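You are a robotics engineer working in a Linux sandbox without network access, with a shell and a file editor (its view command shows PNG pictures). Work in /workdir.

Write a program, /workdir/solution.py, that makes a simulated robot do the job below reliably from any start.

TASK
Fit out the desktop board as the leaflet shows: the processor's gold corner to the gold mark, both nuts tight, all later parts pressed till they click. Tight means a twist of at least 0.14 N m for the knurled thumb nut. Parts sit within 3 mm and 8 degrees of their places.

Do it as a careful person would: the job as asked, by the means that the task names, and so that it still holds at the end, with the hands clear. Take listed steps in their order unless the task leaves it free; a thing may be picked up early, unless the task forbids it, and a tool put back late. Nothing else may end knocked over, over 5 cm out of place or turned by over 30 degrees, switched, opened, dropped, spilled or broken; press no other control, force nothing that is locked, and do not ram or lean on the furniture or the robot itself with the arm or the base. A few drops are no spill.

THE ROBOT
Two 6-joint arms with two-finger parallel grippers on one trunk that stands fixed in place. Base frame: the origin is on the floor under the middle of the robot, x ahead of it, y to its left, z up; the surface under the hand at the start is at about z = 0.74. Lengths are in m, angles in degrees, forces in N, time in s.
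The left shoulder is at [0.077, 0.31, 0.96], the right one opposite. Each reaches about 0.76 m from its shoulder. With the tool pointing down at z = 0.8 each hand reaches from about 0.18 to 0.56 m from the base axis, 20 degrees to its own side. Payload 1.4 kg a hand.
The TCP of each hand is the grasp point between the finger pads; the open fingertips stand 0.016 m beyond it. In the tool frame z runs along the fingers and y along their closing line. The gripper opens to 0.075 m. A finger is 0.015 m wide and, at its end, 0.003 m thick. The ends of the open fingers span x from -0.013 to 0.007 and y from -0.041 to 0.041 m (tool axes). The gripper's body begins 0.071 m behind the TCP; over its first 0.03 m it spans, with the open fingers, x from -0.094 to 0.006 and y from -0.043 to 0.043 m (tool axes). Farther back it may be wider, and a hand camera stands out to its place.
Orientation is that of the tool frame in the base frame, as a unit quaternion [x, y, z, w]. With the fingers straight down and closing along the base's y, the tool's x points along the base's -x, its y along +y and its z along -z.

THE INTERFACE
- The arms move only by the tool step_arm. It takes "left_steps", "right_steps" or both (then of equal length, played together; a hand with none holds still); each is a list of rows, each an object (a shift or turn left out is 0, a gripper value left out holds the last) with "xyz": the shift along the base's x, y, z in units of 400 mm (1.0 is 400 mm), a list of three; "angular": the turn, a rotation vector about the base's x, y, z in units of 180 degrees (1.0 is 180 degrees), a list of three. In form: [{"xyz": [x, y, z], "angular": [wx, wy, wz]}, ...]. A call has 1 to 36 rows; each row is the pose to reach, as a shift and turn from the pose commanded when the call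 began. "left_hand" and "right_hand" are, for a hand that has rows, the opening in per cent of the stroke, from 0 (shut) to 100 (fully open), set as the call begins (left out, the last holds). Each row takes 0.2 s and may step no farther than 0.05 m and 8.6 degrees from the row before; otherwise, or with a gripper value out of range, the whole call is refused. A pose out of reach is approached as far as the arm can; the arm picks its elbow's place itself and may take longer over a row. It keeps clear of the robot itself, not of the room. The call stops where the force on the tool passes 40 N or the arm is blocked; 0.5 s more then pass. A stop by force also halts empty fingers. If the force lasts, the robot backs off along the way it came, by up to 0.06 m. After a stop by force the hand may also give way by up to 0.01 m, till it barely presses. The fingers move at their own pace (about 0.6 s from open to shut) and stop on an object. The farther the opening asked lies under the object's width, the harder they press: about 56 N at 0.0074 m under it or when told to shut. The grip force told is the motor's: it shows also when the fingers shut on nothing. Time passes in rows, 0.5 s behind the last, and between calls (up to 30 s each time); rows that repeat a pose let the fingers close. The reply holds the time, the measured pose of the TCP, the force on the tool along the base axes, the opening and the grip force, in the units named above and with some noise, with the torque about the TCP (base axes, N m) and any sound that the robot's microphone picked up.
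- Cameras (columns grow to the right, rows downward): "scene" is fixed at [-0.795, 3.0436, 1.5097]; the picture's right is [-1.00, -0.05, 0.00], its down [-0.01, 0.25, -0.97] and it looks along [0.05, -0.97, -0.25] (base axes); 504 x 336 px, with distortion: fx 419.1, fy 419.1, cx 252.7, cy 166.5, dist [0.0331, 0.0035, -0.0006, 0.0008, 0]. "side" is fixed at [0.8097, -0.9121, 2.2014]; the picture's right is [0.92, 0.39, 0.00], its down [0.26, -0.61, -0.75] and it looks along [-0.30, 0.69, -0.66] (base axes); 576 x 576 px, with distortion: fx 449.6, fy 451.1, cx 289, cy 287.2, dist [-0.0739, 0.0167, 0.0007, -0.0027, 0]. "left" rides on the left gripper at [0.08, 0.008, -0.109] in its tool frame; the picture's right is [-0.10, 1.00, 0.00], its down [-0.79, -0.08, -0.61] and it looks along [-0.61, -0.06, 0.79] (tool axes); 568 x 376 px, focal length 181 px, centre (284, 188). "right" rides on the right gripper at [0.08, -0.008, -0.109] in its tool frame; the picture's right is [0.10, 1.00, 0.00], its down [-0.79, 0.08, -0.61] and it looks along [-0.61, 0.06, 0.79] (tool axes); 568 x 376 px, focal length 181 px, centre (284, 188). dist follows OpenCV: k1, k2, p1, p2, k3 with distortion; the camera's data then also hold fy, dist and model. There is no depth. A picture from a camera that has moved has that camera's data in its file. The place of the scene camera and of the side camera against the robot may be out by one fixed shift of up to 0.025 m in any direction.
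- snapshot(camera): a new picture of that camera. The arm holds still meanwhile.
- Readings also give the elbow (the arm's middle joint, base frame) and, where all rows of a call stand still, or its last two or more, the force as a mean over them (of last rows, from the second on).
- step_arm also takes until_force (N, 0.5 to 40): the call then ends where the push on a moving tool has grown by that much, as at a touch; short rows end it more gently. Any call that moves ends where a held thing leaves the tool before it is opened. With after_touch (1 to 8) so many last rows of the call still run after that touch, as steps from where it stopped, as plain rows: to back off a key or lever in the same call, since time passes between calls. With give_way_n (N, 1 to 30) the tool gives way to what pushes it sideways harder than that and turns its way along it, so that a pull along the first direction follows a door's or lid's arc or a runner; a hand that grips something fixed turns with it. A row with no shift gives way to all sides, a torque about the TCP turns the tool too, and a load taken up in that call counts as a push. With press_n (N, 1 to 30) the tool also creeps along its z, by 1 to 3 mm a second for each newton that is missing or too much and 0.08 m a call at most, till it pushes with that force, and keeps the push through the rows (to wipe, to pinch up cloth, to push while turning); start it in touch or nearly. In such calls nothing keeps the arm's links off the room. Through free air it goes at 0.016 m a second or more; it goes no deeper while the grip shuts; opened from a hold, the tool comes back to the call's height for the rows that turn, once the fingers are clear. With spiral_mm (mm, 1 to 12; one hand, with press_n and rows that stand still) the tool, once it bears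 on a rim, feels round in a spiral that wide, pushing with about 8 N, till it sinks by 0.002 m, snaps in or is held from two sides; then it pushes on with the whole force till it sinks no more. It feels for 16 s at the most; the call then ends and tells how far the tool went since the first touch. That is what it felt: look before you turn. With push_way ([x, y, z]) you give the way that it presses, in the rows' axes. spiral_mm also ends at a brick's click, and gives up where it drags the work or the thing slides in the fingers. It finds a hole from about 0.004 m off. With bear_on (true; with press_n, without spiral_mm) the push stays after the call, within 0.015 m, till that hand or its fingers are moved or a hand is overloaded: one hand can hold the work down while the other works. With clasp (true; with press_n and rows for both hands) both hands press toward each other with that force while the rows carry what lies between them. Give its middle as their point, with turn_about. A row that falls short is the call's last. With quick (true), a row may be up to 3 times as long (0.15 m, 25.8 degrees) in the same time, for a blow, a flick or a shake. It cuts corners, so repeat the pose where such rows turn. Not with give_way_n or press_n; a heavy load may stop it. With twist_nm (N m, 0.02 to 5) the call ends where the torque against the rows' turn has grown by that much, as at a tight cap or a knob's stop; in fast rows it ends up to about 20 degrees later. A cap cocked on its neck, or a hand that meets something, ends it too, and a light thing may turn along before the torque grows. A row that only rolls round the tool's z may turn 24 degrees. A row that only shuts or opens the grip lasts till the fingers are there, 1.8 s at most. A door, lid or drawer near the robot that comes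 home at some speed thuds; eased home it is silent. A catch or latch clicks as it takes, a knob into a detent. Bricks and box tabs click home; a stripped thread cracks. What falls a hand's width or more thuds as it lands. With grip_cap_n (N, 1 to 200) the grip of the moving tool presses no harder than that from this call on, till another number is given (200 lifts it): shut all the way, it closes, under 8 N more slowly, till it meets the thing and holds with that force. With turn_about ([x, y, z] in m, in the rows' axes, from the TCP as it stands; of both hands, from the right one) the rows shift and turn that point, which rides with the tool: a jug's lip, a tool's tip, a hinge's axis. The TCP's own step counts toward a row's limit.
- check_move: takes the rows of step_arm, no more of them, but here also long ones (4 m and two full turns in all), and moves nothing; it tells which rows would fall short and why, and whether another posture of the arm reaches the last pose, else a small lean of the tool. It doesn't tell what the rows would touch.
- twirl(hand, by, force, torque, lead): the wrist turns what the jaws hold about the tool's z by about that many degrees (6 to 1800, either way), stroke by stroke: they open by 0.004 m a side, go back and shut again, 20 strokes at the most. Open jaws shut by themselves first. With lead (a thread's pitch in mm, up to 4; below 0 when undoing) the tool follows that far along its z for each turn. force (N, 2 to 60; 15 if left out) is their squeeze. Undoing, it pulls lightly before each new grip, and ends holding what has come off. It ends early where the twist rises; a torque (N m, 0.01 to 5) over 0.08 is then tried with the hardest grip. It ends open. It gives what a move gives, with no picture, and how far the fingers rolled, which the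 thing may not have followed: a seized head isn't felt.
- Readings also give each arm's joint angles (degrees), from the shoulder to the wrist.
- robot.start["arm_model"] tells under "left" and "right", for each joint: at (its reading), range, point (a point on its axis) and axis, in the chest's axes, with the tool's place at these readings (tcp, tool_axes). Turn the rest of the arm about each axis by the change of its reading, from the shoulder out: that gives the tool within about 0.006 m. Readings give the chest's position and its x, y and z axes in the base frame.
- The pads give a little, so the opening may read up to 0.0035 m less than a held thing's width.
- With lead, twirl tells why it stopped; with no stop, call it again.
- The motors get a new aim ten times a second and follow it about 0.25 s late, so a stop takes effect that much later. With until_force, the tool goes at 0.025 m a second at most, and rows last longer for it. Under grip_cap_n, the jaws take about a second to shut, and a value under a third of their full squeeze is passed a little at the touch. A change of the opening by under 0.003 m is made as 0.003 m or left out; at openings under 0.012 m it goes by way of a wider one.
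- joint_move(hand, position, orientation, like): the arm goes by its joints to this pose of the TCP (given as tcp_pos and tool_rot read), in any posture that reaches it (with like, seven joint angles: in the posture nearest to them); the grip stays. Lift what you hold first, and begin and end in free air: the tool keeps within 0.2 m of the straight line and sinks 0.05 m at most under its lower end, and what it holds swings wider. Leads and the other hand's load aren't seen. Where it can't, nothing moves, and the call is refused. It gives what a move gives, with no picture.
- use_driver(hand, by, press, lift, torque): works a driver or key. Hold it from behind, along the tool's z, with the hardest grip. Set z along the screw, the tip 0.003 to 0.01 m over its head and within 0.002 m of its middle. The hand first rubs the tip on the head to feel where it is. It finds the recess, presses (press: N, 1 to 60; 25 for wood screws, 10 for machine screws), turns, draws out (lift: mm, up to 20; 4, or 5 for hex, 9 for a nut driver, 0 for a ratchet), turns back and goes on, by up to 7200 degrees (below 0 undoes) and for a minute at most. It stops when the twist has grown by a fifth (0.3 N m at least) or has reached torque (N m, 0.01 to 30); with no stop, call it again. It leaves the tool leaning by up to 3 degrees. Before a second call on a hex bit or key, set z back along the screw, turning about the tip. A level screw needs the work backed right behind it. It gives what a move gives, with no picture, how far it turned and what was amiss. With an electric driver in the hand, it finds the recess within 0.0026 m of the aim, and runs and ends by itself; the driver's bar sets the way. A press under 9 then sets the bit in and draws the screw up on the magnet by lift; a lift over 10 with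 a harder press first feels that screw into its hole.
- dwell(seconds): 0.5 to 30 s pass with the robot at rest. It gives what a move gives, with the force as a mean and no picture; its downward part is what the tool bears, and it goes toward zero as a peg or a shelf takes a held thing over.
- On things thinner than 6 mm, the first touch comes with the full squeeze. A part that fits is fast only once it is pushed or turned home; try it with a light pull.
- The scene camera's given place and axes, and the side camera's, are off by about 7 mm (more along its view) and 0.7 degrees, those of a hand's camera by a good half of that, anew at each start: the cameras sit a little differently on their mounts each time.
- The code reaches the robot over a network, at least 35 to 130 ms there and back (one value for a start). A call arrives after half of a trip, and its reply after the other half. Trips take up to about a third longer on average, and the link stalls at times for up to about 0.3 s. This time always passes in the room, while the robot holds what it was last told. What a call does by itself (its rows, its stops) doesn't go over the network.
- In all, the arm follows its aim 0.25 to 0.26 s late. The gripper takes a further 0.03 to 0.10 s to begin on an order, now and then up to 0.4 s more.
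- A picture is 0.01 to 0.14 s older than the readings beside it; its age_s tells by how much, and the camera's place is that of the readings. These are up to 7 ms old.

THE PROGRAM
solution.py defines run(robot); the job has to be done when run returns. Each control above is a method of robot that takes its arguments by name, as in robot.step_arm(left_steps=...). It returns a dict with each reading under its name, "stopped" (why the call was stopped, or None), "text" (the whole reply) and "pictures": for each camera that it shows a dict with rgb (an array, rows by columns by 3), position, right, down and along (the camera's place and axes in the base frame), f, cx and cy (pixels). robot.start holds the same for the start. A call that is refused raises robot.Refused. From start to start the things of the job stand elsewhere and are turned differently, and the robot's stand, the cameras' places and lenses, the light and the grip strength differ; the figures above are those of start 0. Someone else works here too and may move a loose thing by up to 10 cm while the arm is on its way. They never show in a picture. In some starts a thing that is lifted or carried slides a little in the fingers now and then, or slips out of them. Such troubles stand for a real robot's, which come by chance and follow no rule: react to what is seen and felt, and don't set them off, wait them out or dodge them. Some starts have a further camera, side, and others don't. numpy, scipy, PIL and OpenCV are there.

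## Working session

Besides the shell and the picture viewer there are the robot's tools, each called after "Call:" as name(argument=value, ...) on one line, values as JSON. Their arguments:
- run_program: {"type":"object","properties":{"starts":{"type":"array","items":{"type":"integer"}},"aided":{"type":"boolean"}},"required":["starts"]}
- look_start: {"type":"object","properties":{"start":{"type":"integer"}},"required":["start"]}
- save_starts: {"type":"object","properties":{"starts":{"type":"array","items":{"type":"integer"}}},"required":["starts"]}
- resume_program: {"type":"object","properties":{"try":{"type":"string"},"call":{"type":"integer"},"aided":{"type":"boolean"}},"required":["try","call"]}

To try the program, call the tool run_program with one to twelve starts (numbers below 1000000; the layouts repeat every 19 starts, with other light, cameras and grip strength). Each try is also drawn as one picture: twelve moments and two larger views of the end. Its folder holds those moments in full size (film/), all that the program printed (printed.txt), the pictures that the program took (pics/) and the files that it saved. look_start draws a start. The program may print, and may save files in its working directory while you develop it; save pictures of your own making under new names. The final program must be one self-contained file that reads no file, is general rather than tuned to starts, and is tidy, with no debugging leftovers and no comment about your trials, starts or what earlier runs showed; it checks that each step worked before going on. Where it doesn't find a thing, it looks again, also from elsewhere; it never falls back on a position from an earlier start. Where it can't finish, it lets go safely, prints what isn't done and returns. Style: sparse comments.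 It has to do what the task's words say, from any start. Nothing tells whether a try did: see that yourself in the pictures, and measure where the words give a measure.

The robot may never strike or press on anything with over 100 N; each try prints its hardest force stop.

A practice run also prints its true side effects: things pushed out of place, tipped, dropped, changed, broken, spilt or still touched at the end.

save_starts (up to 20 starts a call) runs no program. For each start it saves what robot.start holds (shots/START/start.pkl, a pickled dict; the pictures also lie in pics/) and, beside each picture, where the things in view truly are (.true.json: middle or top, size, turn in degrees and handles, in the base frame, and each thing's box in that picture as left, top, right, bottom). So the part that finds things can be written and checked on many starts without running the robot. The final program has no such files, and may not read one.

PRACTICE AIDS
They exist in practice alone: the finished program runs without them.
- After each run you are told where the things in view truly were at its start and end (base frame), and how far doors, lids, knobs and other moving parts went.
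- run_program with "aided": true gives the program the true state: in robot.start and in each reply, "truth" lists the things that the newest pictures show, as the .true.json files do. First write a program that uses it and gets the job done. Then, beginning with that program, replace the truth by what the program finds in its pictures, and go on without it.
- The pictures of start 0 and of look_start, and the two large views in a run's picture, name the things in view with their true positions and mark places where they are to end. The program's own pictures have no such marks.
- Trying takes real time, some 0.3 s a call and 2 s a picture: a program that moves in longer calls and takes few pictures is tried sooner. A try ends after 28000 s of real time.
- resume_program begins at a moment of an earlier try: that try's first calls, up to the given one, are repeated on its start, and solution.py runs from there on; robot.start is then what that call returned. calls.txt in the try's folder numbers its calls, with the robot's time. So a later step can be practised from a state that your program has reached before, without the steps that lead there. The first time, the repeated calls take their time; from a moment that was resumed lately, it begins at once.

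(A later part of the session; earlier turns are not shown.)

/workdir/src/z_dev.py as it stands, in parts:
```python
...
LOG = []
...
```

View /workdir/v/a.png

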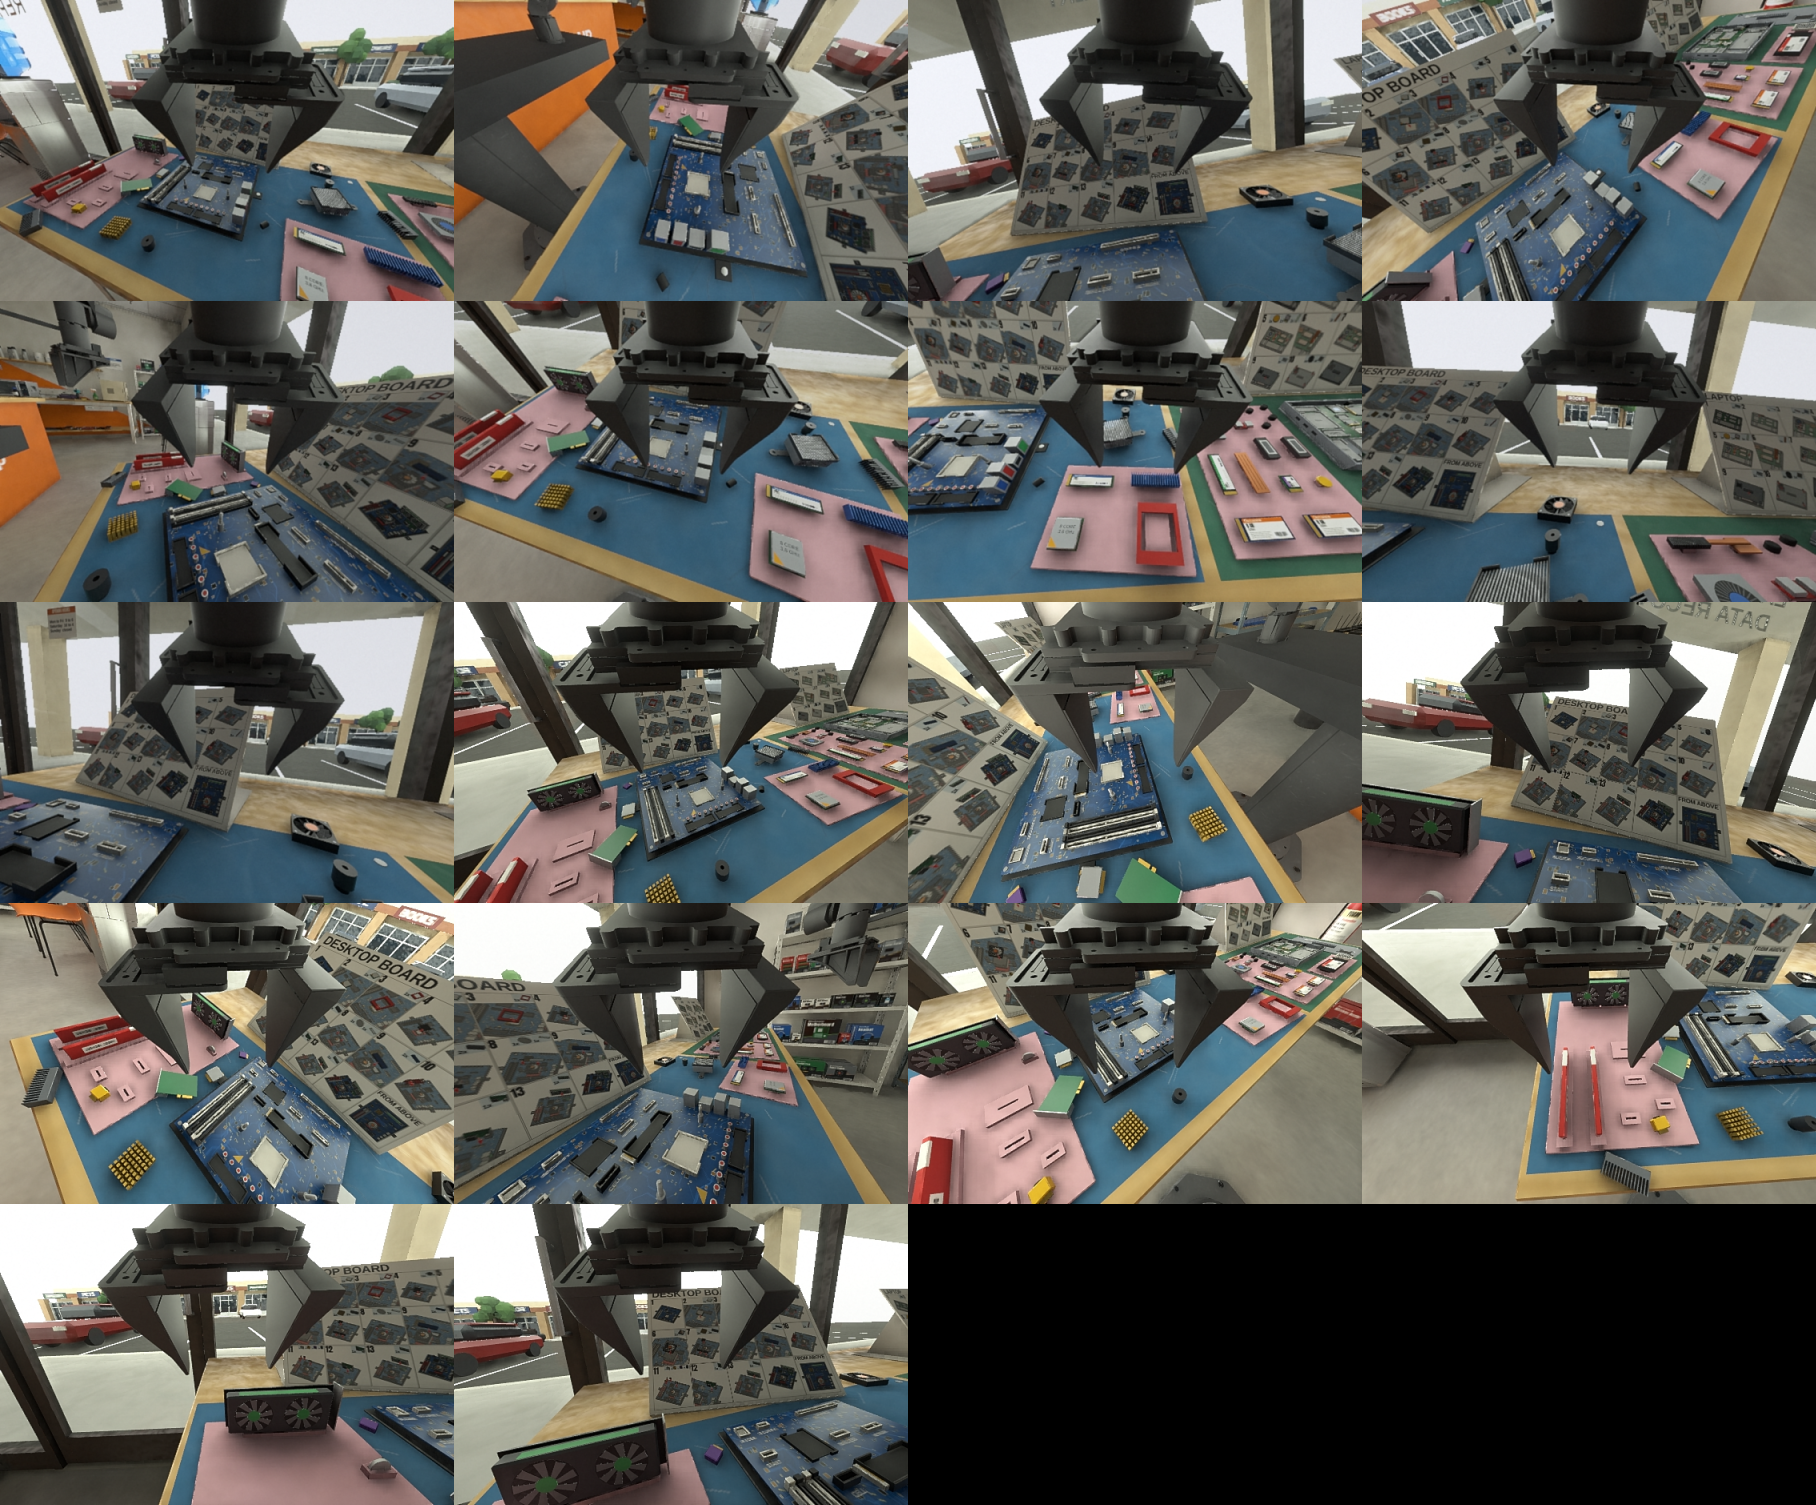

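Call:
run_program(starts=[2,3,4,5,6,7,8,9,10,12,13,14])

```text
start 2: the program ran to its end; ended at 65 s after 39 calls; force stops 0; side effects: none; picture: runs/014_start2/film.png
truly, at the start (base frame, m): desktop processor middle [0.405, -0.244, 0.756], turned -87.0 degrees; socket frame middle [0.419, -0.37, 0.757], turned -87.0 degrees; finned cooler middle [0.639, -0.194, 0.757], turned 88.0 degrees; knurled thumb nut middle [0.666, 0.084, 0.752], turned 16.0 degrees; knurled thumb nut middle [0.603, -0.347, 0.752], turned 35.0 degrees; cooler fan middle [0.778, -0.393, 0.747], turned -141.0 degrees; red memory stick middle [0.397, 0.346, 0.763], turned -89.0 degrees; red memory stick middle [0.398, 0.3, 0.763], turned -89.0 degrees; stick drive middle [0.486, -0.256, 0.755], turned -87.0 degrees; drive heat sink middle [0.495, -0.365, 0.758], turned -87.0 degrees; long heat sink middle [0.637, -0.406, 0.747], turned 20.0 degrees; long heat sink middle [0.282, 0.268, 0.747], turned 92.0 degrees; square heat sink middle [0.609, 0.147, 0.75], turned -164.0 degrees; twin fan video card middle [0.611, 0.271, 0.781], turned -89.0 degrees; fast network card middle [0.47, 0.263, 0.753], turned -13.0 degrees; wireless module middle [0.321, 0.066, 0.744], turned -88.0 degrees
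truly, at the end (base frame, m): desktop processor middle [0.405, -0.244, 0.756], turned -87.0 degrees; socket frame middle [0.419, -0.37, 0.757], turned -87.0 degrees; finned cooler middle [0.639, -0.194, 0.757], turned 88.0 degrees; knurled thumb nut middle [0.666, 0.084, 0.752], turned 16.0 degrees; knurled thumb nut middle [0.603, -0.347, 0.752], turned 35.0 degrees; cooler fan middle [0.778, -0.393, 0.747], turned -141.0 degrees; red memory stick middle [0.397, 0.346, 0.763], turned -89.0 degrees; red memory stick middle [0.398, 0.3, 0.763], turned -89.0 degrees; stick drive middle [0.486, -0.256, 0.755], turned -87.0 degrees; drive heat sink middle [0.495, -0.365, 0.758], turned -87.0 degrees; long heat sink middle [0.637, -0.406, 0.747], turned 20.0 degrees; long heat sink middle [0.282, 0.268, 0.747], turned 92.0 degrees; square heat sink middle [0.609, 0.147, 0.75], turned -164.0 degrees; clock cell middle [0.554, 0.187, 0.755], turned -89.0 degrees; twin fan video card middle [0.611, 0.271, 0.781], turned -89.0 degrees; fast network card middle [0.47, 0.263, 0.753], turned -13.0 degrees
17 area d [ 2.51 -2.48 -1.62 -0.34 -0.86  0.19] share 0.23 n 99
19 area d [ 0.52  1.08 -2.11 -0.01  0.46 -0.09] share 0.26 n 110
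board [496.99 -34.53 753.03] [-0.03  0.66 -1.33]
saved state 39

start 3: the program ran to its end; ended at 65 s after 39 calls; force stops 0; side effects: none; picture: runs/014_start3/film.png
truly, at the start (base frame, m): desktop processor middle [0.337, -0.31, 0.756], turned -89.0 degrees; socket frame middle [0.346, -0.437, 0.757], turned -89.0 degrees; finned cooler middle [0.541, -0.313, 0.757], turned -93.0 degrees; knurled thumb nut middle [0.713, -0.474, 0.752], turned -158.0 degrees; knurled thumb nut middle [0.613, -0.233, 0.752], turned 138.0 degrees; cooler fan middle [0.683, -0.307, 0.747], turned -86.0 degrees; red memory stick middle [0.386, 0.301, 0.763], turned -91.0 degrees; red memory stick middle [0.385, 0.255, 0.763], turned -91.0 degrees; stick drive middle [0.417, -0.325, 0.755], turned -89.0 degrees; drive heat sink middle [0.422, -0.435, 0.758], turned -89.0 degrees; long heat sink middle [0.519, -0.443, 0.747], turned 168.0 degrees; long heat sink middle [0.336, -0.034, 0.747], turned 72.0 degrees; twin fan video card middle [0.597, 0.219, 0.781], turned -91.0 degrees; fast network card middle [0.326, 0.056, 0.745], turned -162.0 degrees; wireless module middle [0.462, 0.12, 0.749], turned -34.0 degrees; security module middle [0.296, 0.108, 0.746], turned 150.0 degrees
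truly, at the end (base frame, m): desktop processor middle [0.337, -0.31, 0.756], turned -89.0 degrees; socket frame middle [0.346, -0.437, 0.757], turned -89.0 degrees; finned cooler middle [0.541, -0.313, 0.757], turned -93.0 degrees; knurled thumb nut middle [0.713, -0.474, 0.752], turned -158.0 degrees; knurled thumb nut middle [0.613, -0.233, 0.752], turned 138.0 degrees; cooler fan middle [0.683, -0.307, 0.747], turned -86.0 degrees; red memory stick middle [0.386, 0.301, 0.763], turned -91.0 degrees; red memory stick middle [0.385, 0.255, 0.763], turned -91.0 degrees; stick drive middle [0.417, -0.325, 0.755], turned -89.0 degrees; drive heat sink middle [0.422, -0.435, 0.758], turned -89.0 degrees; long heat sink middle [0.519, -0.443, 0.747], turned 168.0 degrees; long heat sink middle [0.336, -0.034, 0.747], turned 72.0 degrees; square heat sink middle [0.651, 0.3, 0.747], turned 95.0 degrees; clock cell middle [0.538, 0.137, 0.755], turned -91.0 degrees; twin fan video card middle [0.597, 0.219, 0.781], turned -91.0 degrees; fast network card middle [0.326, 0.056, 0.745], turned -162.0 degrees
17 area d [ 3.94 -2.64 -0.35 -0.1  -0.18 -0.35] share 0.18 n 52
board [518.64 -57.51 751.19] [-0.13  0.81  2.14]
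saved state 39

start 4: the program ran to its end; ended at 64 s after 39 calls; force stops 0; side effects: none; picture: runs/014_start4/film.png
truly, at the start (base frame, m): desktop processor middle [0.328, -0.268, 0.756], turned -91.0 degrees; socket frame middle [0.334, -0.395, 0.757], turned -91.0 degrees; finned cooler middle [0.517, -0.298, 0.757], turned -89.0 degrees; knurled thumb nut middle [0.361, -0.086, 0.752], turned 55.0 degrees; knurled thumb nut middle [0.429, -0.184, 0.752], turned -23.0 degrees; cooler fan middle [0.607, -0.365, 0.747], turned 58.0 degrees; red memory stick middle [0.388, 0.341, 0.763], turned -90.0 degrees; red memory stick middle [0.388, 0.295, 0.763], turned -90.0 degrees; stick drive middle [0.408, -0.284, 0.755], turned -91.0 degrees; drive heat sink middle [0.41, -0.394, 0.758], turned -91.0 degrees; long heat sink middle [0.634, -0.234, 0.747], turned 174.0 degrees; long heat sink middle [0.29, 0.264, 0.75], turned -82.0 degrees; square heat sink middle [0.497, 0.352, 0.752], turned -13.0 degrees; clock cell middle [0.542, 0.179, 0.755], turned -90.0 degrees; twin fan video card middle [0.601, 0.261, 0.781], turned -90.0 degrees; fast network card middle [0.321, 0.142, 0.745], turned -165.0 degrees
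truly, at the end (base frame, m): desktop processor middle [0.328, -0.268, 0.756], turned -91.0 degrees; socket frame middle [0.334, -0.395, 0.757], turned -91.0 degrees; finned cooler middle [0.517, -0.298, 0.757], turned -89.0 degrees; knurled thumb nut middle [0.361, -0.086, 0.752], turned 55.0 degrees; knurled thumb nut middle [0.429, -0.184, 0.752], turned -23.0 degrees; cooler fan middle [0.607, -0.365, 0.747], turned 58.0 degrees; red memory stick middle [0.388, 0.341, 0.763], turned -90.0 degrees; red memory stick middle [0.388, 0.295, 0.763], turned -90.0 degrees; stick drive middle [0.408, -0.284, 0.755], turned -91.0 degrees; drive heat sink middle [0.41, -0.394, 0.758], turned -91.0 degrees; long heat sink middle [0.634, -0.234, 0.747], turned 174.0 degrees; long heat sink middle [0.29, 0.264, 0.75], turned -82.0 degrees; square heat sink middle [0.497, 0.352, 0.752], turned -13.0 degrees; twin fan video card middle [0.601, 0.261, 0.781], turned -90.0 degrees; fast network card middle [0.321, 0.142, 0.745], turned -165.0 degrees; wireless module middle [0.339, 0.033, 0.744], turned 135.0 degrees
board [509.21 -11.93 747.68] [0.03 1.2  1.53]
saved state 39

start 5: the program ran to its end; ended at 66 s after 39 calls; force stops 0; side effects: none; picture: runs/014_start5/film.png
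truly, at the start (base frame, m): desktop processor middle [0.42, -0.32, 0.756], turned -103.0 degrees; socket frame middle [0.398, -0.445, 0.757], turned -103.0 degrees; finned cooler middle [0.59, -0.433, 0.757], turned 91.0 degrees; knurled thumb nut middle [0.641, -0.228, 0.752], turned 175.0 degrees; knurled thumb nut middle [0.509, -0.238, 0.752], turned -97.0 degrees; cooler fan middle [0.656, -0.292, 0.747], turned 92.0 degrees; red memory stick middle [0.438, 0.294, 0.763], turned -95.0 degrees; red memory stick middle [0.434, 0.248, 0.763], turned -95.0 degrees; stick drive middle [0.495, -0.353, 0.755], turned -103.0 degrees; drive heat sink middle [0.472, -0.461, 0.758], turned -103.0 degrees; long heat sink middle [0.73, -0.439, 0.747], turned -24.0 degrees; long heat sink middle [0.349, 0.17, 0.752], turned 102.0 degrees; square heat sink middle [0.602, 0.283, 0.752], turned -18.0 degrees; twin fan video card middle [0.643, 0.197, 0.781], turned -95.0 degrees; fast network card middle [0.365, -0.031, 0.745], turned 127.0 degrees; wireless module middle [0.529, 0.22, 0.749], turned 138.0 degrees
truly, at the end (base frame, m): desktop processor middle [0.42, -0.32, 0.756], turned -103.0 degrees; socket frame middle [0.398, -0.445, 0.757], turned -103.0 degrees; finned cooler middle [0.59, -0.433, 0.757], turned 91.0 degrees; knurled thumb nut middle [0.641, -0.228, 0.752], turned 175.0 degrees; knurled thumb nut middle [0.509, -0.238, 0.752], turned -97.0 degrees; cooler fan middle [0.656, -0.292, 0.747], turned 92.0 degrees; red memory stick middle [0.438, 0.294, 0.763], turned -95.0 degrees; red memory stick middle [0.434, 0.248, 0.763], turned -95.0 degrees; stick drive middle [0.495, -0.353, 0.755], turned -103.0 degrees; drive heat sink middle [0.472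, -0.461, 0.758], turned -103.0 degrees; long heat sink middle [0.73, -0.439, 0.747], turned -24.0 degrees; long heat sink middle [0.349, 0.17, 0.752], turned 102.0 degrees; square heat sink middle [0.602, 0.283, 0.752], turned -18.0 degrees; twin fan video card middle [0.643, 0.197, 0.781], turned -95.0 degrees; fast network card middle [0.365, -0.031, 0.745], turned 127.0 degrees; security module middle [0.397, -0.098, 0.744], turned -141.0 degrees
19 area d [ 2.17 -3.96  0.95  0.06 -0.46 -0.64] share 0.55 n 238
board [561.11 -62.45 748.93] [-0.14  1.1   1.45]
saved state 39

start 6: the program ran to its end; ended at 67 s after 39 calls; force stops 0; side effects: none; picture: runs/014_start6/film.png
truly, at the start (base frame, m): desktop processor middle [0.345, -0.293, 0.756], turned -90.0 degrees; socket frame middle [0.352, -0.42, 0.757], turned -90.0 degrees; finned cooler middle [0.325, -0.126, 0.757], turned 84.0 degrees; knurled thumb nut middle [0.575, -0.282, 0.752], turned 156.0 degrees; knurled thumb nut middle [0.651, -0.232, 0.752], turned -140.0 degrees; cooler fan middle [0.518, -0.364, 0.747], turned 105.0 degrees; red memory stick middle [0.388, 0.291, 0.763], turned -90.0 degrees; red memory stick middle [0.388, 0.245, 0.763], turned -90.0 degrees; stick drive middle [0.425, -0.309, 0.755], turned -90.0 degrees; drive heat sink middle [0.428, -0.419, 0.758], turned -90.0 degrees; long heat sink middle [0.641, -0.305, 0.747], turned -134.0 degrees; long heat sink middle [0.289, 0.153, 0.75], turned 24.0 degrees; square heat sink middle [0.661, 0.24, 0.747], turned 16.0 degrees; clock cell middle [0.542, 0.129, 0.755], turned -90.0 degrees; twin fan video card middle [0.601, 0.211, 0.781], turned -90.0 degrees; fast network card middle [0.417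, 0.15, 0.75], turned 174.0 degrees
truly, at the end (base frame, m): desktop processor middle [0.345, -0.293, 0.756], turned -90.0 degrees; socket frame middle [0.352, -0.42, 0.757], turned -90.0 degrees; finned cooler middle [0.325, -0.126, 0.757], turned 84.0 degrees; knurled thumb nut middle [0.575, -0.282, 0.752], turned 156.0 degrees; knurled thumb nut middle [0.651, -0.232, 0.752], turned -140.0 degrees; cooler fan middle [0.518, -0.364, 0.747], turned 105.0 degrees; red memory stick middle [0.388, 0.291, 0.763], turned -90.0 degrees; red memory stick middle [0.388, 0.245, 0.763], turned -90.0 degrees; stick drive middle [0.425, -0.309, 0.755], turned -90.0 degrees; drive heat sink middle [0.428, -0.419, 0.758], turned -90.0 degrees; long heat sink middle [0.641, -0.305, 0.747], turned -134.0 degrees; long heat sink middle [0.289, 0.153, 0.75], turned 24.0 degrees; square heat sink middle [0.661, 0.24, 0.747], turned 16.0 degrees; twin fan video card middle [0.601, 0.211, 0.781], turned -90.0 degrees; fast network card middle [0.417, 0.15, 0.75], turned 174.0 degrees; wireless module middle [0.395, 0.097, 0.748], turned -164.0 degrees
board [514.18 -74.41 747.73] [0.08 0.99 0.16]
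saved state 39

start 7: the program ran to its end; ended at 66 s after 39 calls; force stops 0; side effects: none; picture: runs/014_start7/film.png
truly, at the start (base frame, m): desktop processor middle [0.346, -0.358, 0.756], turned -92.0 degrees; socket frame middle [0.348, -0.485, 0.757], turned -92.0 degrees; finned cooler middle [0.516, -0.372, 0.757], turned -85.0 degrees; knurled thumb nut middle [0.292, -0.268, 0.752], turned 49.0 degrees; knurled thumb nut middle [0.558, -0.483, 0.752], turned -72.0 degrees; cooler fan middle [0.721, -0.413, 0.747], turned 39.0 degrees; red memory stick middle [0.383, 0.247, 0.763], turned -88.0 degrees; red memory stick middle [0.385, 0.201, 0.763], turned -88.0 degrees; stick drive middle [0.426, -0.377, 0.755], turned -92.0 degrees; drive heat sink middle [0.424, -0.487, 0.758], turned -92.0 degrees; long heat sink middle [0.59, -0.363, 0.747], turned 108.0 degrees; long heat sink middle [0.33, -0.019, 0.747], turned 40.0 degrees; square heat sink middle [0.518, 0.276, 0.752], turned 29.0 degrees; twin fan video card middle [0.598, 0.175, 0.781], turned -88.0 degrees; fast network card middle [0.448, 0.165, 0.75], turned 8.0 degrees; wireless module middle [0.32, -0.133, 0.744], turned 144.0 degrees
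truly, at the end (base frame, m): desktop processor middle [0.346, -0.358, 0.756], turned -92.0 degrees; socket frame middle [0.348, -0.485, 0.757], turned -92.0 degrees; finned cooler middle [0.516, -0.372, 0.757], turned -85.0 degrees; knurled thumb nut middle [0.292, -0.268, 0.752], turned 49.0 degrees; knurled thumb nut middle [0.558, -0.483, 0.752], turned -72.0 degrees; cooler fan middle [0.721, -0.413, 0.747], turned 39.0 degrees; red memory stick middle [0.383, 0.247, 0.763], turned -88.0 degrees; red memory stick middle [0.385, 0.201, 0.763], turned -88.0 degrees; stick drive middle [0.426, -0.377, 0.755], turned -92.0 degrees; drive heat sink middle [0.424, -0.487, 0.758], turned -92.0 degrees; long heat sink middle [0.59, -0.363, 0.747], turned 108.0 degrees; long heat sink middle [0.33, -0.019, 0.747], turned 40.0 degrees; square heat sink middle [0.518, 0.276, 0.752], turned 29.0 degrees; clock cell middle [0.543, 0.091, 0.755], turned -88.0 degrees; twin fan video card middle [0.598, 0.175, 0.781], turned -88.0 degrees; fast network card middle [0.448, 0.165, 0.75], turned 8.0 degrees
19 area d [-1.99 -3.3   0.73 -0.12  0.15 -0.04] share 0.53 n 229
36 area d [-0.88 -1.9   2.33 -0.13 -0.34 -0.27] share 0.26 n 112
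board [ 501.95 -127.95  750.43] [ 0.02  0.49 -0.19]
saved state 39

start 8: the program ran to its end; ended at 67 s after 39 calls; force stops 0; side effects: none; picture: runs/014_start8/film.png
truly, at the start (base frame, m): desktop processor middle [0.324, -0.253, 0.756], turned -84.0 degrees; socket frame middle [0.344, -0.379, 0.757], turned -84.0 degrees; finned cooler middle [0.536, -0.275, 0.757], turned -92.0 degrees; knurled thumb nut middle [0.686, -0.194, 0.752], turned 50.0 degrees; knurled thumb nut middle [0.69, -0.238, 0.752], turned -10.0 degrees; cooler fan middle [0.623, -0.277, 0.747], turned 28.0 degrees; red memory stick middle [0.388, 0.341, 0.763], turned -90.0 degrees; red memory stick middle [0.388, 0.295, 0.763], turned -90.0 degrees; stick drive middle [0.405, -0.261, 0.755], turned -84.0 degrees; drive heat sink middle [0.42, -0.37, 0.758], turned -84.0 degrees; long heat sink middle [0.566, -0.425, 0.747], turned 40.0 degrees; long heat sink middle [0.326, 0.063, 0.747], turned -1.0 degrees; square heat sink middle [0.556, 0.361, 0.752], turned 0.0 degrees; twin fan video card middle [0.601, 0.261, 0.781], turned -90.0 degrees; fast network card middle [0.401, 0.151, 0.748], turned 60.0 degrees; wireless module middle [0.421, 0.391, 0.744], turned -159.0 degrees
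truly, at the end (base frame, m): desktop processor middle [0.324, -0.253, 0.756], turned -84.0 degrees; socket frame middle [0.344, -0.379, 0.757], turned -84.0 degrees; finned cooler middle [0.536, -0.275, 0.757], turned -92.0 degrees; knurled thumb nut middle [0.686, -0.194, 0.752], turned 50.0 degrees; knurled thumb nut middle [0.69, -0.238, 0.752], turned -10.0 degrees; cooler fan middle [0.623, -0.277, 0.747], turned 28.0 degrees; red memory stick middle [0.388, 0.341, 0.763], turned -90.0 degrees; red memory stick middle [0.388, 0.295, 0.763], turned -90.0 degrees; stick drive middle [0.405, -0.261, 0.755], turned -84.0 degrees; drive heat sink middle [0.42, -0.37, 0.758], turned -84.0 degrees; long heat sink middle [0.566, -0.425, 0.747], turned 40.0 degrees; long heat sink middle [0.326, 0.063, 0.747], turned -1.0 degrees; square heat sink middle [0.556, 0.361, 0.752], turned 0.0 degrees; twin fan video card middle [0.601, 0.261, 0.781], turned -90.0 degrees; fast network card middle [0.401, 0.151, 0.748], turned 60.0 degrees; wireless module middle [0.421, 0.391, 0.744], turned -159.0 degrees
38 area d [-1.92  1.46  1.11 -0.08  0.29  0.15] share 0.54 n 233
board [511.   -39.22 750.41] [-0.12  0.59 -1.53]
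saved state 39

start 9: the program ran to its end; ended at 66 s after 39 calls; force stops 0; side effects: none; picture: runs/014_start9/film.png
truly, at the start (base frame, m): desktop processor middle [0.345, -0.293, 0.756], turned -90.0 degrees; socket frame middle [0.352, -0.42, 0.757], turned -90.0 degrees; finned cooler middle [0.556, -0.312, 0.757], turned -99.0 degrees; knurled thumb nut middle [0.647, -0.42, 0.752], turned -10.0 degrees; knurled thumb nut middle [0.31, -0.12, 0.752], turned -12.0 degrees; cooler fan middle [0.787, -0.34, 0.747], turned 28.0 degrees; red memory stick middle [0.406, 0.287, 0.763], turned -90.0 degrees; red memory stick middle [0.406, 0.241, 0.763], turned -90.0 degrees; stick drive middle [0.425, -0.309, 0.755], turned -90.0 degrees; drive heat sink middle [0.428, -0.419, 0.758], turned -90.0 degrees; long heat sink middle [0.683, -0.311, 0.747], turned 107.0 degrees; long heat sink middle [0.631, 0.1, 0.751], turned 41.0 degrees; square heat sink middle [0.559, 0.171, 0.752], turned -173.0 degrees; twin fan video card middle [0.619, 0.21, 0.781], turned -90.0 degrees; fast network card middle [0.429, 0.11, 0.749], turned 124.0 degrees; wireless module middle [0.357, -0.021, 0.744], turned 34.0 degrees
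truly, at the end (base frame, m): desktop processor middle [0.345, -0.293, 0.756], turned -90.0 degrees; socket frame middle [0.352, -0.42, 0.757], turned -90.0 degrees; finned cooler middle [0.556, -0.312, 0.757], turned -99.0 degrees; knurled thumb nut middle [0.647, -0.42, 0.752], turned -10.0 degrees; knurled thumb nut middle [0.31, -0.12, 0.752], turned -12.0 degrees; cooler fan middle [0.787, -0.34, 0.747], turned 28.0 degrees; red memory stick middle [0.406, 0.287, 0.763], turned -90.0 degrees; red memory stick middle [0.406, 0.241, 0.763], turned -90.0 degrees; stick drive middle [0.425, -0.309, 0.755], turned -90.0 degrees; drive heat sink middle [0.428, -0.419, 0.758], turned -90.0 degrees; long heat sink middle [0.683, -0.311, 0.747], turned 107.0 degrees; long heat sink middle [0.631, 0.1, 0.751], turned 41.0 degrees; square heat sink middle [0.559, 0.171, 0.752], turned -173.0 degrees; clock cell middle [0.561, 0.127, 0.755], turned -90.0 degrees; twin fan video card middle [0.619, 0.21, 0.781], turned -90.0 degrees; fast network card middle [0.429, 0.11, 0.749], turned 124.0 degrees
board [509.39 -91.26 752.89] [-0.03  0.6  -1.72]
saved state 39

start 10: the program ran to its end; ended at 62 s after 39 calls; force stops 0; side effects: none; picture: runs/014_start10/film.png
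truly, at the start (base frame, m): desktop processor middle [0.326, -0.299, 0.756], turned -85.0 degrees; socket frame middle [0.343, -0.425, 0.757], turned -85.0 degrees; finned cooler middle [0.52, -0.363, 0.757], turned -90.0 degrees; knurled thumb nut middle [0.298, -0.117, 0.752], turned 42.0 degrees; knurled thumb nut middle [0.786, -0.314, 0.752], turned -78.0 degrees; cooler fan middle [0.62, -0.386, 0.747], turned 134.0 degrees; red memory stick middle [0.388, 0.291, 0.763], turned -90.0 degrees; red memory stick middle [0.388, 0.245, 0.763], turned -90.0 degrees; stick drive middle [0.407, -0.308, 0.755], turned -85.0 degrees; drive heat sink middle [0.419, -0.418, 0.758], turned -85.0 degrees; long heat sink middle [0.561, -0.483, 0.747], turned 77.0 degrees; long heat sink middle [0.349, -0.073, 0.747], turned -71.0 degrees; square heat sink middle [0.686, 0.27, 0.747], turned 61.0 degrees; twin fan video card middle [0.6, 0.212, 0.781], turned -90.0 degrees; fast network card middle [0.625, 0.092, 0.745], turned -152.0 degrees; wireless module middle [0.317, -0.005, 0.744], turned 101.0 degrees
truly, at the end (base frame, m): desktop processor middle [0.326, -0.299, 0.756], turned -85.0 degrees; socket frame middle [0.343, -0.425, 0.757], turned -85.0 degrees; finned cooler middle [0.52, -0.363, 0.757], turned -90.0 degrees; knurled thumb nut middle [0.298, -0.117, 0.752], turned 42.0 degrees; knurled thumb nut middle [0.786, -0.314, 0.752], turned -78.0 degrees; cooler fan middle [0.62, -0.386, 0.747], turned 134.0 degrees; red memory stick middle [0.388, 0.291, 0.763], turned -90.0 degrees; red memory stick middle [0.388, 0.245, 0.763], turned -90.0 degrees; stick drive middle [0.407, -0.308, 0.755], turned -85.0 degrees; drive heat sink middle [0.419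, -0.418, 0.758], turned -85.0 degrees; long heat sink middle [0.561, -0.483, 0.747], turned 77.0 degrees; long heat sink middle [0.349, -0.073, 0.747], turned -71.0 degrees; square heat sink middle [0.686, 0.27, 0.747], turned 61.0 degrees; clock cell middle [0.542, 0.129, 0.755], turned -90.0 degrees; twin fan video card middle [0.6, 0.212, 0.781], turned -90.0 degrees; fast network card middle [0.625, 0.092, 0.745], turned -152.0 degrees
board [510.59 -71.31 750.52] [0.15 0.8  0.33]
saved state 39

start 12: the program ran to its end; ended at 64 s after 39 calls; force stops 0; side effects: none; picture: runs/014_start12/film.png
truly, at the start (base frame, m): desktop processor middle [0.345, -0.243, 0.756], turned -90.0 degrees; socket frame middle [0.352, -0.37, 0.757], turned -90.0 degrees; finned cooler middle [0.553, -0.256, 0.757], turned 89.0 degrees; knurled thumb nut middle [0.651, 0.093, 0.752], turned -99.0 degrees; knurled thumb nut middle [0.342, -0.125, 0.752], turned 31.0 degrees; cooler fan middle [0.534, -0.41, 0.747], turned -166.0 degrees; red memory stick middle [0.388, 0.341, 0.763], turned -90.0 degrees; red memory stick middle [0.388, 0.295, 0.763], turned -90.0 degrees; stick drive middle [0.425, -0.259, 0.755], turned -90.0 degrees; drive heat sink middle [0.428, -0.369, 0.758], turned -90.0 degrees; long heat sink middle [0.633, -0.248, 0.747], turned 44.0 degrees; long heat sink middle [0.286, 0.083, 0.747], turned -85.0 degrees; square heat sink middle [0.501, 0.342, 0.752], turned 41.0 degrees; twin fan video card middle [0.601, 0.261, 0.781], turned -90.0 degrees; fast network card middle [0.439, 0.132, 0.751], turned 107.0 degrees; wireless module middle [0.698, 0.249, 0.744], turned 90.0 degrees
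truly, at the end (base frame, m): desktop processor middle [0.345, -0.243, 0.756], turned -90.0 degrees; socket frame middle [0.352, -0.37, 0.757], turned -90.0 degrees; finned cooler middle [0.553, -0.256, 0.757], turned 89.0 degrees; knurled thumb nut middle [0.651, 0.093, 0.752], turned -99.0 degrees; knurled thumb nut middle [0.342, -0.125, 0.752], turned 31.0 degrees; cooler fan middle [0.534, -0.41, 0.747], turned -166.0 degrees; red memory stick middle [0.388, 0.341, 0.763], turned -90.0 degrees; red memory stick middle [0.388, 0.295, 0.763], turned -90.0 degrees; stick drive middle [0.425, -0.259, 0.755], turned -90.0 degrees; drive heat sink middle [0.428, -0.369, 0.758], turned -90.0 degrees; long heat sink middle [0.633, -0.248, 0.747], turned 44.0 degrees; long heat sink middle [0.286, 0.083, 0.747], turned -85.0 degrees; square heat sink middle [0.501, 0.342, 0.752], turned 41.0 degrees; clock cell middle [0.542, 0.179, 0.755], turned -90.0 degrees; twin fan video card middle [0.601, 0.261, 0.781], turned -90.0 degrees; fast network card middle [0.439, 0.132, 0.751], turned 107.0 degrees
board [511.79 -25.17 753.09] [-0.04  0.79 -0.05]
saved state 39

start 13: the program ran to its end; ended at 62 s after 39 calls; force stops 0; side effects: none; picture: runs/014_start13/film.png
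truly, at the start (base frame, m): desktop processor middle [0.371, -0.316, 0.756], turned -89.0 degrees; socket frame middle [0.38, -0.443, 0.757], turned -89.0 degrees; finned cooler middle [0.559, -0.34, 0.757], turned -68.0 degrees; knurled thumb nut middle [0.4, -0.154, 0.752], turned -123.0 degrees; knurled thumb nut middle [0.693, -0.289, 0.752], turned 83.0 degrees; cooler fan middle [0.718, -0.366, 0.747], turned 2.0 degrees; red memory stick middle [0.438, 0.291, 0.763], turned -90.0 degrees; red memory stick middle [0.438, 0.245, 0.763], turned -90.0 degrees; stick drive middle [0.451, -0.331, 0.755], turned -89.0 degrees; drive heat sink middle [0.456, -0.441, 0.758], turned -89.0 degrees; long heat sink middle [0.666, -0.479, 0.747], turned 81.0 degrees; long heat sink middle [0.602, 0.085, 0.747], turned 4.0 degrees; square heat sink middle [0.561, 0.327, 0.751], turned 11.0 degrees; clock cell middle [0.592, 0.129, 0.755], turned -90.0 degrees; twin fan video card middle [0.651, 0.211, 0.781], turned -90.0 degrees; fast network card middle [0.437, 0.082, 0.747], turned 178.0 degrees
truly, at the end (base frame, m): desktop processor middle [0.371, -0.316, 0.756], turned -89.0 degrees; socket frame middle [0.38, -0.443, 0.757], turned -89.0 degrees; finned cooler middle [0.559, -0.34, 0.757], turned -68.0 degrees; knurled thumb nut middle [0.4, -0.154, 0.752], turned -123.0 degrees; knurled thumb nut middle [0.693, -0.289, 0.752], turned 83.0 degrees; cooler fan middle [0.718, -0.366, 0.747], turned 2.0 degrees; red memory stick middle [0.438, 0.291, 0.763], turned -90.0 degrees; red memory stick middle [0.438, 0.245, 0.763], turned -90.0 degrees; stick drive middle [0.451, -0.331, 0.755], turned -89.0 degrees; drive heat sink middle [0.456, -0.441, 0.758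], turned -89.0 degrees; long heat sink middle [0.666, -0.479, 0.747], turned 81.0 degrees; long heat sink middle [0.602, 0.085, 0.747], turned 4.0 degrees; square heat sink middle [0.561, 0.327, 0.751], turned 11.0 degrees; clock cell middle [0.592, 0.129, 0.755], turned -90.0 degrees; twin fan video card middle [0.651, 0.211, 0.781], turned -90.0 degrees; fast network card middle [0.437, 0.082, 0.747], turned 178.0 degrees
17 area d [ 0.67 -0.57 -1.32 -0.17 -0.2   0.13] share 0.45 n 59
board [549.37 -94.8  752.4 ] [-0.11  1.14 -2.36]
saved state 39

start 14: the program ran to its end; ended at 65 s after 39 calls; force stops 0; side effects: none; picture: runs/014_start14/film.png
truly, at the start (base frame, m): desktop processor middle [0.348, -0.312, 0.756], turned -92.0 degrees; socket frame middle [0.352, -0.439, 0.757], turned -92.0 degrees; finned cooler middle [0.52, -0.351, 0.757], turned -91.0 degrees; knurled thumb nut middle [0.647, -0.234, 0.752], turned 174.0 degrees; knurled thumb nut middle [0.653, -0.169, 0.752], turned -148.0 degrees; cooler fan middle [0.621, -0.468, 0.747], turned 29.0 degrees; red memory stick middle [0.41, 0.3, 0.763], turned -89.0 degrees; red memory stick middle [0.411, 0.254, 0.763], turned -89.0 degrees; stick drive middle [0.428, -0.33, 0.755], turned -92.0 degrees; drive heat sink middle [0.428, -0.44, 0.758], turned -92.0 degrees; long heat sink middle [0.769, -0.34, 0.747], turned 132.0 degrees; long heat sink middle [0.52, 0.338, 0.75], turned 45.0 degrees; square heat sink middle [0.649, 0.072, 0.75], turned 29.0 degrees; clock cell middle [0.566, 0.14, 0.755], turned -89.0 degrees; twin fan video card middle [0.623, 0.223, 0.781], turned -89.0 degrees; fast network card middle [0.398, 0.12, 0.751], turned -163.0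 degrees
truly, at the end (base frame, m): desktop processor middle [0.348, -0.312, 0.756], turned -92.0 degrees; socket frame middle [0.352, -0.439, 0.757], turned -92.0 degrees; finned cooler middle [0.52, -0.351, 0.757], turned -91.0 degrees; knurled thumb nut middle [0.647, -0.234, 0.752], turned 174.0 degrees; knurled thumb nut middle [0.653, -0.169, 0.752], turned -148.0 degrees; cooler fan middle [0.621, -0.468, 0.747], turned 29.0 degrees; red memory stick middle [0.41, 0.3, 0.763], turned -89.0 degrees; red memory stick middle [0.411, 0.254, 0.763], turned -89.0 degrees; stick drive middle [0.428, -0.33, 0.755], turned -92.0 degrees; drive heat sink middle [0.428, -0.44, 0.758], turned -92.0 degrees; long heat sink middle [0.769, -0.34, 0.747], turned 132.0 degrees; long heat sink middle [0.52, 0.338, 0.75], turned 45.0 degrees; square heat sink middle [0.649, 0.072, 0.75], turned 29.0 degrees; clock cell middle [0.566, 0.14, 0.755], turned -89.0 degrees; twin fan video card middle [0.623, 0.223, 0.781], turned -89.0 degrees; fast network card middle [0.398, 0.12, 0.751], turned -163.0 degrees
19 area d [ 1.11  2.54 -3.62 -0.01  0.4  -0.25] share 0.49 n 212
board [496.46 -90.92 749.02] [ 0.26  0.9  -2.08]
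saved state 39
```

Call:
run_program(starts=[15,16,17,18])

```text
start 15: the program ran to its end; ended at 65 s after 39 calls; force stops 0; side effects: none; picture: runs/015_start15/film.png
truly, at the start (base frame, m): desktop processor middle [0.397, -0.342, 0.756], turned -91.0 degrees; socket frame middle [0.402, -0.469, 0.757], turned -91.0 degrees; finned cooler middle [0.604, -0.304, 0.757], turned -79.0 degrees; knurled thumb nut middle [0.68, -0.327, 0.752], turned 172.0 degrees; knurled thumb nut middle [0.704, -0.079, 0.752], turned 113.0 degrees; cooler fan middle [0.613, -0.428, 0.747], turned -174.0 degrees; red memory stick middle [0.438, 0.291, 0.763], turned -90.0 degrees; red memory stick middle [0.438, 0.245, 0.763], turned -90.0 degrees; stick drive middle [0.477, -0.359, 0.755], turned -91.0 degrees; drive heat sink middle [0.478, -0.469, 0.758], turned -91.0 degrees; long heat sink middle [0.39, -0.113, 0.747], turned -79.0 degrees; long heat sink middle [0.783, 0.232, 0.747], turned -34.0 degrees; square heat sink middle [0.557, 0.282, 0.752], turned -20.0 degrees; twin fan video card middle [0.65, 0.212, 0.781], turned -90.0 degrees; fast network card middle [0.505, 0.118, 0.751], turned -142.0 degrees; wireless module middle [0.481, 0.336, 0.747], turned -16.0 degrees
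truly, at the end (base frame, m): desktop processor middle [0.397, -0.342, 0.756], turned -91.0 degrees; socket frame middle [0.402, -0.469, 0.757], turned -91.0 degrees; finned cooler middle [0.604, -0.304, 0.757], turned -79.0 degrees; knurled thumb nut middle [0.68, -0.327, 0.752], turned 172.0 degrees; knurled thumb nut middle [0.704, -0.079, 0.752], turned 113.0 degrees; cooler fan middle [0.613, -0.428, 0.747], turned -174.0 degrees; red memory stick middle [0.438, 0.291, 0.763], turned -90.0 degrees; red memory stick middle [0.438, 0.245, 0.763], turned -90.0 degrees; stick drive middle [0.477, -0.359, 0.755], turned -91.0 degrees; drive heat sink middle [0.478, -0.469, 0.758], turned -91.0 degrees; long heat sink middle [0.39, -0.113, 0.747], turned -79.0 degrees; long heat sink middle [0.783, 0.232, 0.747], turned -34.0 degrees; square heat sink middle [0.557, 0.282, 0.752], turned -20.0 degrees; twin fan video card middle [0.65, 0.212, 0.781], turned -90.0 degrees; fast network card middle [0.505, 0.118, 0.751], turned -142.0 degrees; wireless module middle [0.481, 0.336, 0.747], turned -16.0 degrees
board [556.71 -69.12 751.52] [0.1  1.15 0.74]
saved state 39

start 16: the program ran to its end; ended at 64 s after 39 calls; force stops 0; side effects: none; picture: runs/015_start16/film.png
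truly, at the start (base frame, m): desktop processor middle [0.366, -0.218, 0.756], turned -89.0 degrees; socket frame middle [0.374, -0.345, 0.757], turned -89.0 degrees; finned cooler middle [0.638, -0.205, 0.757], turned -114.0 degrees; knurled thumb nut middle [0.461, -0.12, 0.752], turned 130.0 degrees; knurled thumb nut middle [0.705, -0.079, 0.752], turned -44.0 degrees; cooler fan middle [0.723, -0.344, 0.747], turned -117.0 degrees; red memory stick middle [0.419, 0.378, 0.763], turned -86.0 degrees; red memory stick middle [0.422, 0.332, 0.763], turned -86.0 degrees; stick drive middle [0.446, -0.233, 0.755], turned -89.0 degrees; drive heat sink middle [0.45, -0.343, 0.758], turned -89.0 degrees; long heat sink middle [0.534, -0.304, 0.747], turned 1.0 degrees; long heat sink middle [0.406, 0.274, 0.752], turned 87.0 degrees; square heat sink middle [0.574, 0.389, 0.752], turned 36.0 degrees; twin fan video card middle [0.636, 0.312, 0.781], turned -86.0 degrees; fast network card middle [0.364, 0.163, 0.747], turned 97.0 degrees; wireless module middle [0.441, 0.227, 0.751], turned -19.0 degrees
truly, at the end (base frame, m): desktop processor middle [0.366, -0.218, 0.756], turned -89.0 degrees; socket frame middle [0.374, -0.345, 0.757], turned -89.0 degrees; finned cooler middle [0.638, -0.205, 0.757], turned -114.0 degrees; knurled thumb nut middle [0.461, -0.12, 0.752], turned 130.0 degrees; knurled thumb nut middle [0.705, -0.079, 0.752], turned -44.0 degrees; cooler fan middle [0.723, -0.344, 0.747], turned -117.0 degrees; red memory stick middle [0.419, 0.378, 0.763], turned -86.0 degrees; red memory stick middle [0.422, 0.332, 0.763], turned -86.0 degrees; stick drive middle [0.446, -0.233, 0.755], turned -89.0 degrees; drive heat sink middle [0.45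, -0.343, 0.758], turned -89.0 degrees; long heat sink middle [0.534, -0.304, 0.747], turned 1.0 degrees; long heat sink middle [0.406, 0.274, 0.752], turned 87.0 degrees; square heat sink middle [0.574, 0.389, 0.752], turned 36.0 degrees; twin fan video card middle [0.636, 0.312, 0.781], turned -86.0 degrees; fast network card middle [0.364, 0.163, 0.747], turned 97.0 degrees; wireless module middle [0.441, 0.227, 0.751], turned -19.0 degrees
board [555.44  18.43 749.6 ] [ 0.08  1.06 -0.59]
saved state 39

start 17: the program ran to its end; ended at 62 s after 39 calls; force stops 0; side effects: none; picture: runs/015_start17/film.png
truly, at the start (base frame, m): desktop processor middle [0.401, -0.369, 0.756], turned -91.0 degrees; socket frame middle [0.407, -0.496, 0.757], turned -91.0 degrees; finned cooler middle [0.572, -0.387, 0.757], turned -87.0 degrees; knurled thumb nut middle [0.397, -0.05, 0.752], turned -81.0 degrees; knurled thumb nut middle [0.569, -0.288, 0.752], turned 13.0 degrees; cooler fan middle [0.733, -0.416, 0.747], turned 78.0 degrees; red memory stick middle [0.438, 0.231, 0.763], turned -87.0 degrees; red memory stick middle [0.44, 0.185, 0.763], turned -87.0 degrees; stick drive middle [0.481, -0.386, 0.755], turned -91.0 degrees; drive heat sink middle [0.483, -0.496, 0.758], turned -91.0 degrees; long heat sink middle [0.675, -0.529, 0.747], turned -91.0 degrees; long heat sink middle [0.702, -0.055, 0.749], turned -89.0 degrees; square heat sink middle [0.557, 0.041, 0.752], turned 90.0 degrees; twin fan video card middle [0.654, 0.161, 0.781], turned -87.0 degrees; fast network card middle [0.598, 0.17, 0.75], turned -92.0 degrees; wireless module middle [0.348, 0.117, 0.747], turned 87.0 degrees
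truly, at the end (base frame, m): desktop processor middle [0.401, -0.369, 0.756], turned -91.0 degrees; socket frame middle [0.407, -0.496, 0.757], turned -91.0 degrees; finned cooler middle [0.572, -0.387, 0.757], turned -87.0 degrees; knurled thumb nut middle [0.397, -0.05, 0.752], turned -81.0 degrees; knurled thumb nut middle [0.569, -0.288, 0.752], turned 13.0 degrees; cooler fan middle [0.733, -0.416, 0.747], turned 78.0 degrees; red memory stick middle [0.438, 0.231, 0.763], turned -87.0 degrees; red memory stick middle [0.44, 0.185, 0.763], turned -87.0 degrees; stick drive middle [0.481, -0.386, 0.755], turned -91.0 degrees; drive heat sink middle [0.483, -0.496, 0.758], turned -91.0 degrees; long heat sink middle [0.675, -0.529, 0.747], turned -91.0 degrees; long heat sink middle [0.702, -0.055, 0.749], turned -89.0 degrees; square heat sink middle [0.557, 0.041, 0.752], turned 90.0 degrees; clock cell middle [0.599, 0.076, 0.755], turned -87.0 degrees; twin fan video card middle [0.654, 0.161, 0.781], turned -87.0 degrees; fast network card middle [0.598, 0.17, 0.75], turned -92.0 degrees
board [ 548.23 -123.81  755.58] [-0.09  0.69 -0.18]
saved state 39

start 18: the program ran to its end; ended at 62 s after 39 calls; force stops 0; side effects: none; picture: runs/015_start18/film.png
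truly, at the start (base frame, m): desktop processor middle [0.382, -0.316, 0.756], turned -89.0 degrees; socket frame middle [0.391, -0.443, 0.757], turned -89.0 degrees; finned cooler middle [0.765, -0.46, 0.757], turned 68.0 degrees; knurled thumb nut middle [0.547, -0.292, 0.752], turned 28.0 degrees; knurled thumb nut middle [0.651, -0.27, 0.752], turned -3.0 degrees; cooler fan middle [0.646, -0.466, 0.747], turned -157.0 degrees; red memory stick middle [0.438, 0.291, 0.763], turned -90.0 degrees; red memory stick middle [0.438, 0.245, 0.763], turned -90.0 degrees; stick drive middle [0.462, -0.33, 0.755], turned -89.0 degrees; drive heat sink middle [0.467, -0.44, 0.758], turned -89.0 degrees; long heat sink middle [0.623, -0.381, 0.747], turned 164.0 degrees; long heat sink middle [0.753, 0.216, 0.747], turned 128.0 degrees; square heat sink middle [0.537, 0.283, 0.752], turned 177.0 degrees; twin fan video card middle [0.651, 0.211, 0.781], turned -90.0 degrees; fast network card middle [0.373, -0.089, 0.745], turned -113.0 degrees; wireless module middle [0.545, 0.105, 0.75], turned -30.0 degrees
truly, at the end (base frame, m): desktop processor middle [0.382, -0.316, 0.756], turned -89.0 degrees; socket frame middle [0.391, -0.443, 0.757], turned -89.0 degrees; finned cooler middle [0.765, -0.46, 0.757], turned 68.0 degrees; knurled thumb nut middle [0.547, -0.292, 0.752], turned 28.0 degrees; knurled thumb nut middle [0.651, -0.27, 0.752], turned -3.0 degrees; cooler fan middle [0.646, -0.466, 0.747], turned -157.0 degrees; red memory stick middle [0.438, 0.291, 0.763], turned -90.0 degrees; red memory stick middle [0.438, 0.245, 0.763], turned -90.0 degrees; stick drive middle [0.462, -0.33, 0.755], turned -89.0 degrees; drive heat sink middle [0.467,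 -0.44, 0.758], turned -89.0 degrees; long heat sink middle [0.623, -0.381, 0.747], turned 164.0 degrees; long heat sink middle [0.753, 0.216, 0.747], turned 128.0 degrees; square heat sink middle [0.537, 0.283, 0.752], turned 177.0 degrees; twin fan video card middle [0.651, 0.211, 0.781], turned -90.0 degrees; fast network card middle [0.373, -0.089, 0.745], turned -113.0 degrees; wireless module middle [0.545, 0.105, 0.75], turned -30.0 degrees
36 area d [-2.96 -1.11 -2.8   0.17  0.39 -0.22] share 0.30 n 132
38 area d [ 2.9   0.9  -1.52  0.13  0.4   0.48] share 0.36 n 154
board [570.11 -96.91 755.56] [-0.02  0.62 -2.12]
saved state 39
```

```bash
cd /workdir
ls runs/015_start15
```

```text
calls.txt
film
film.png
log.pkl
pics
plays.pkl
printed.txt
solution.py
state.pkl
```

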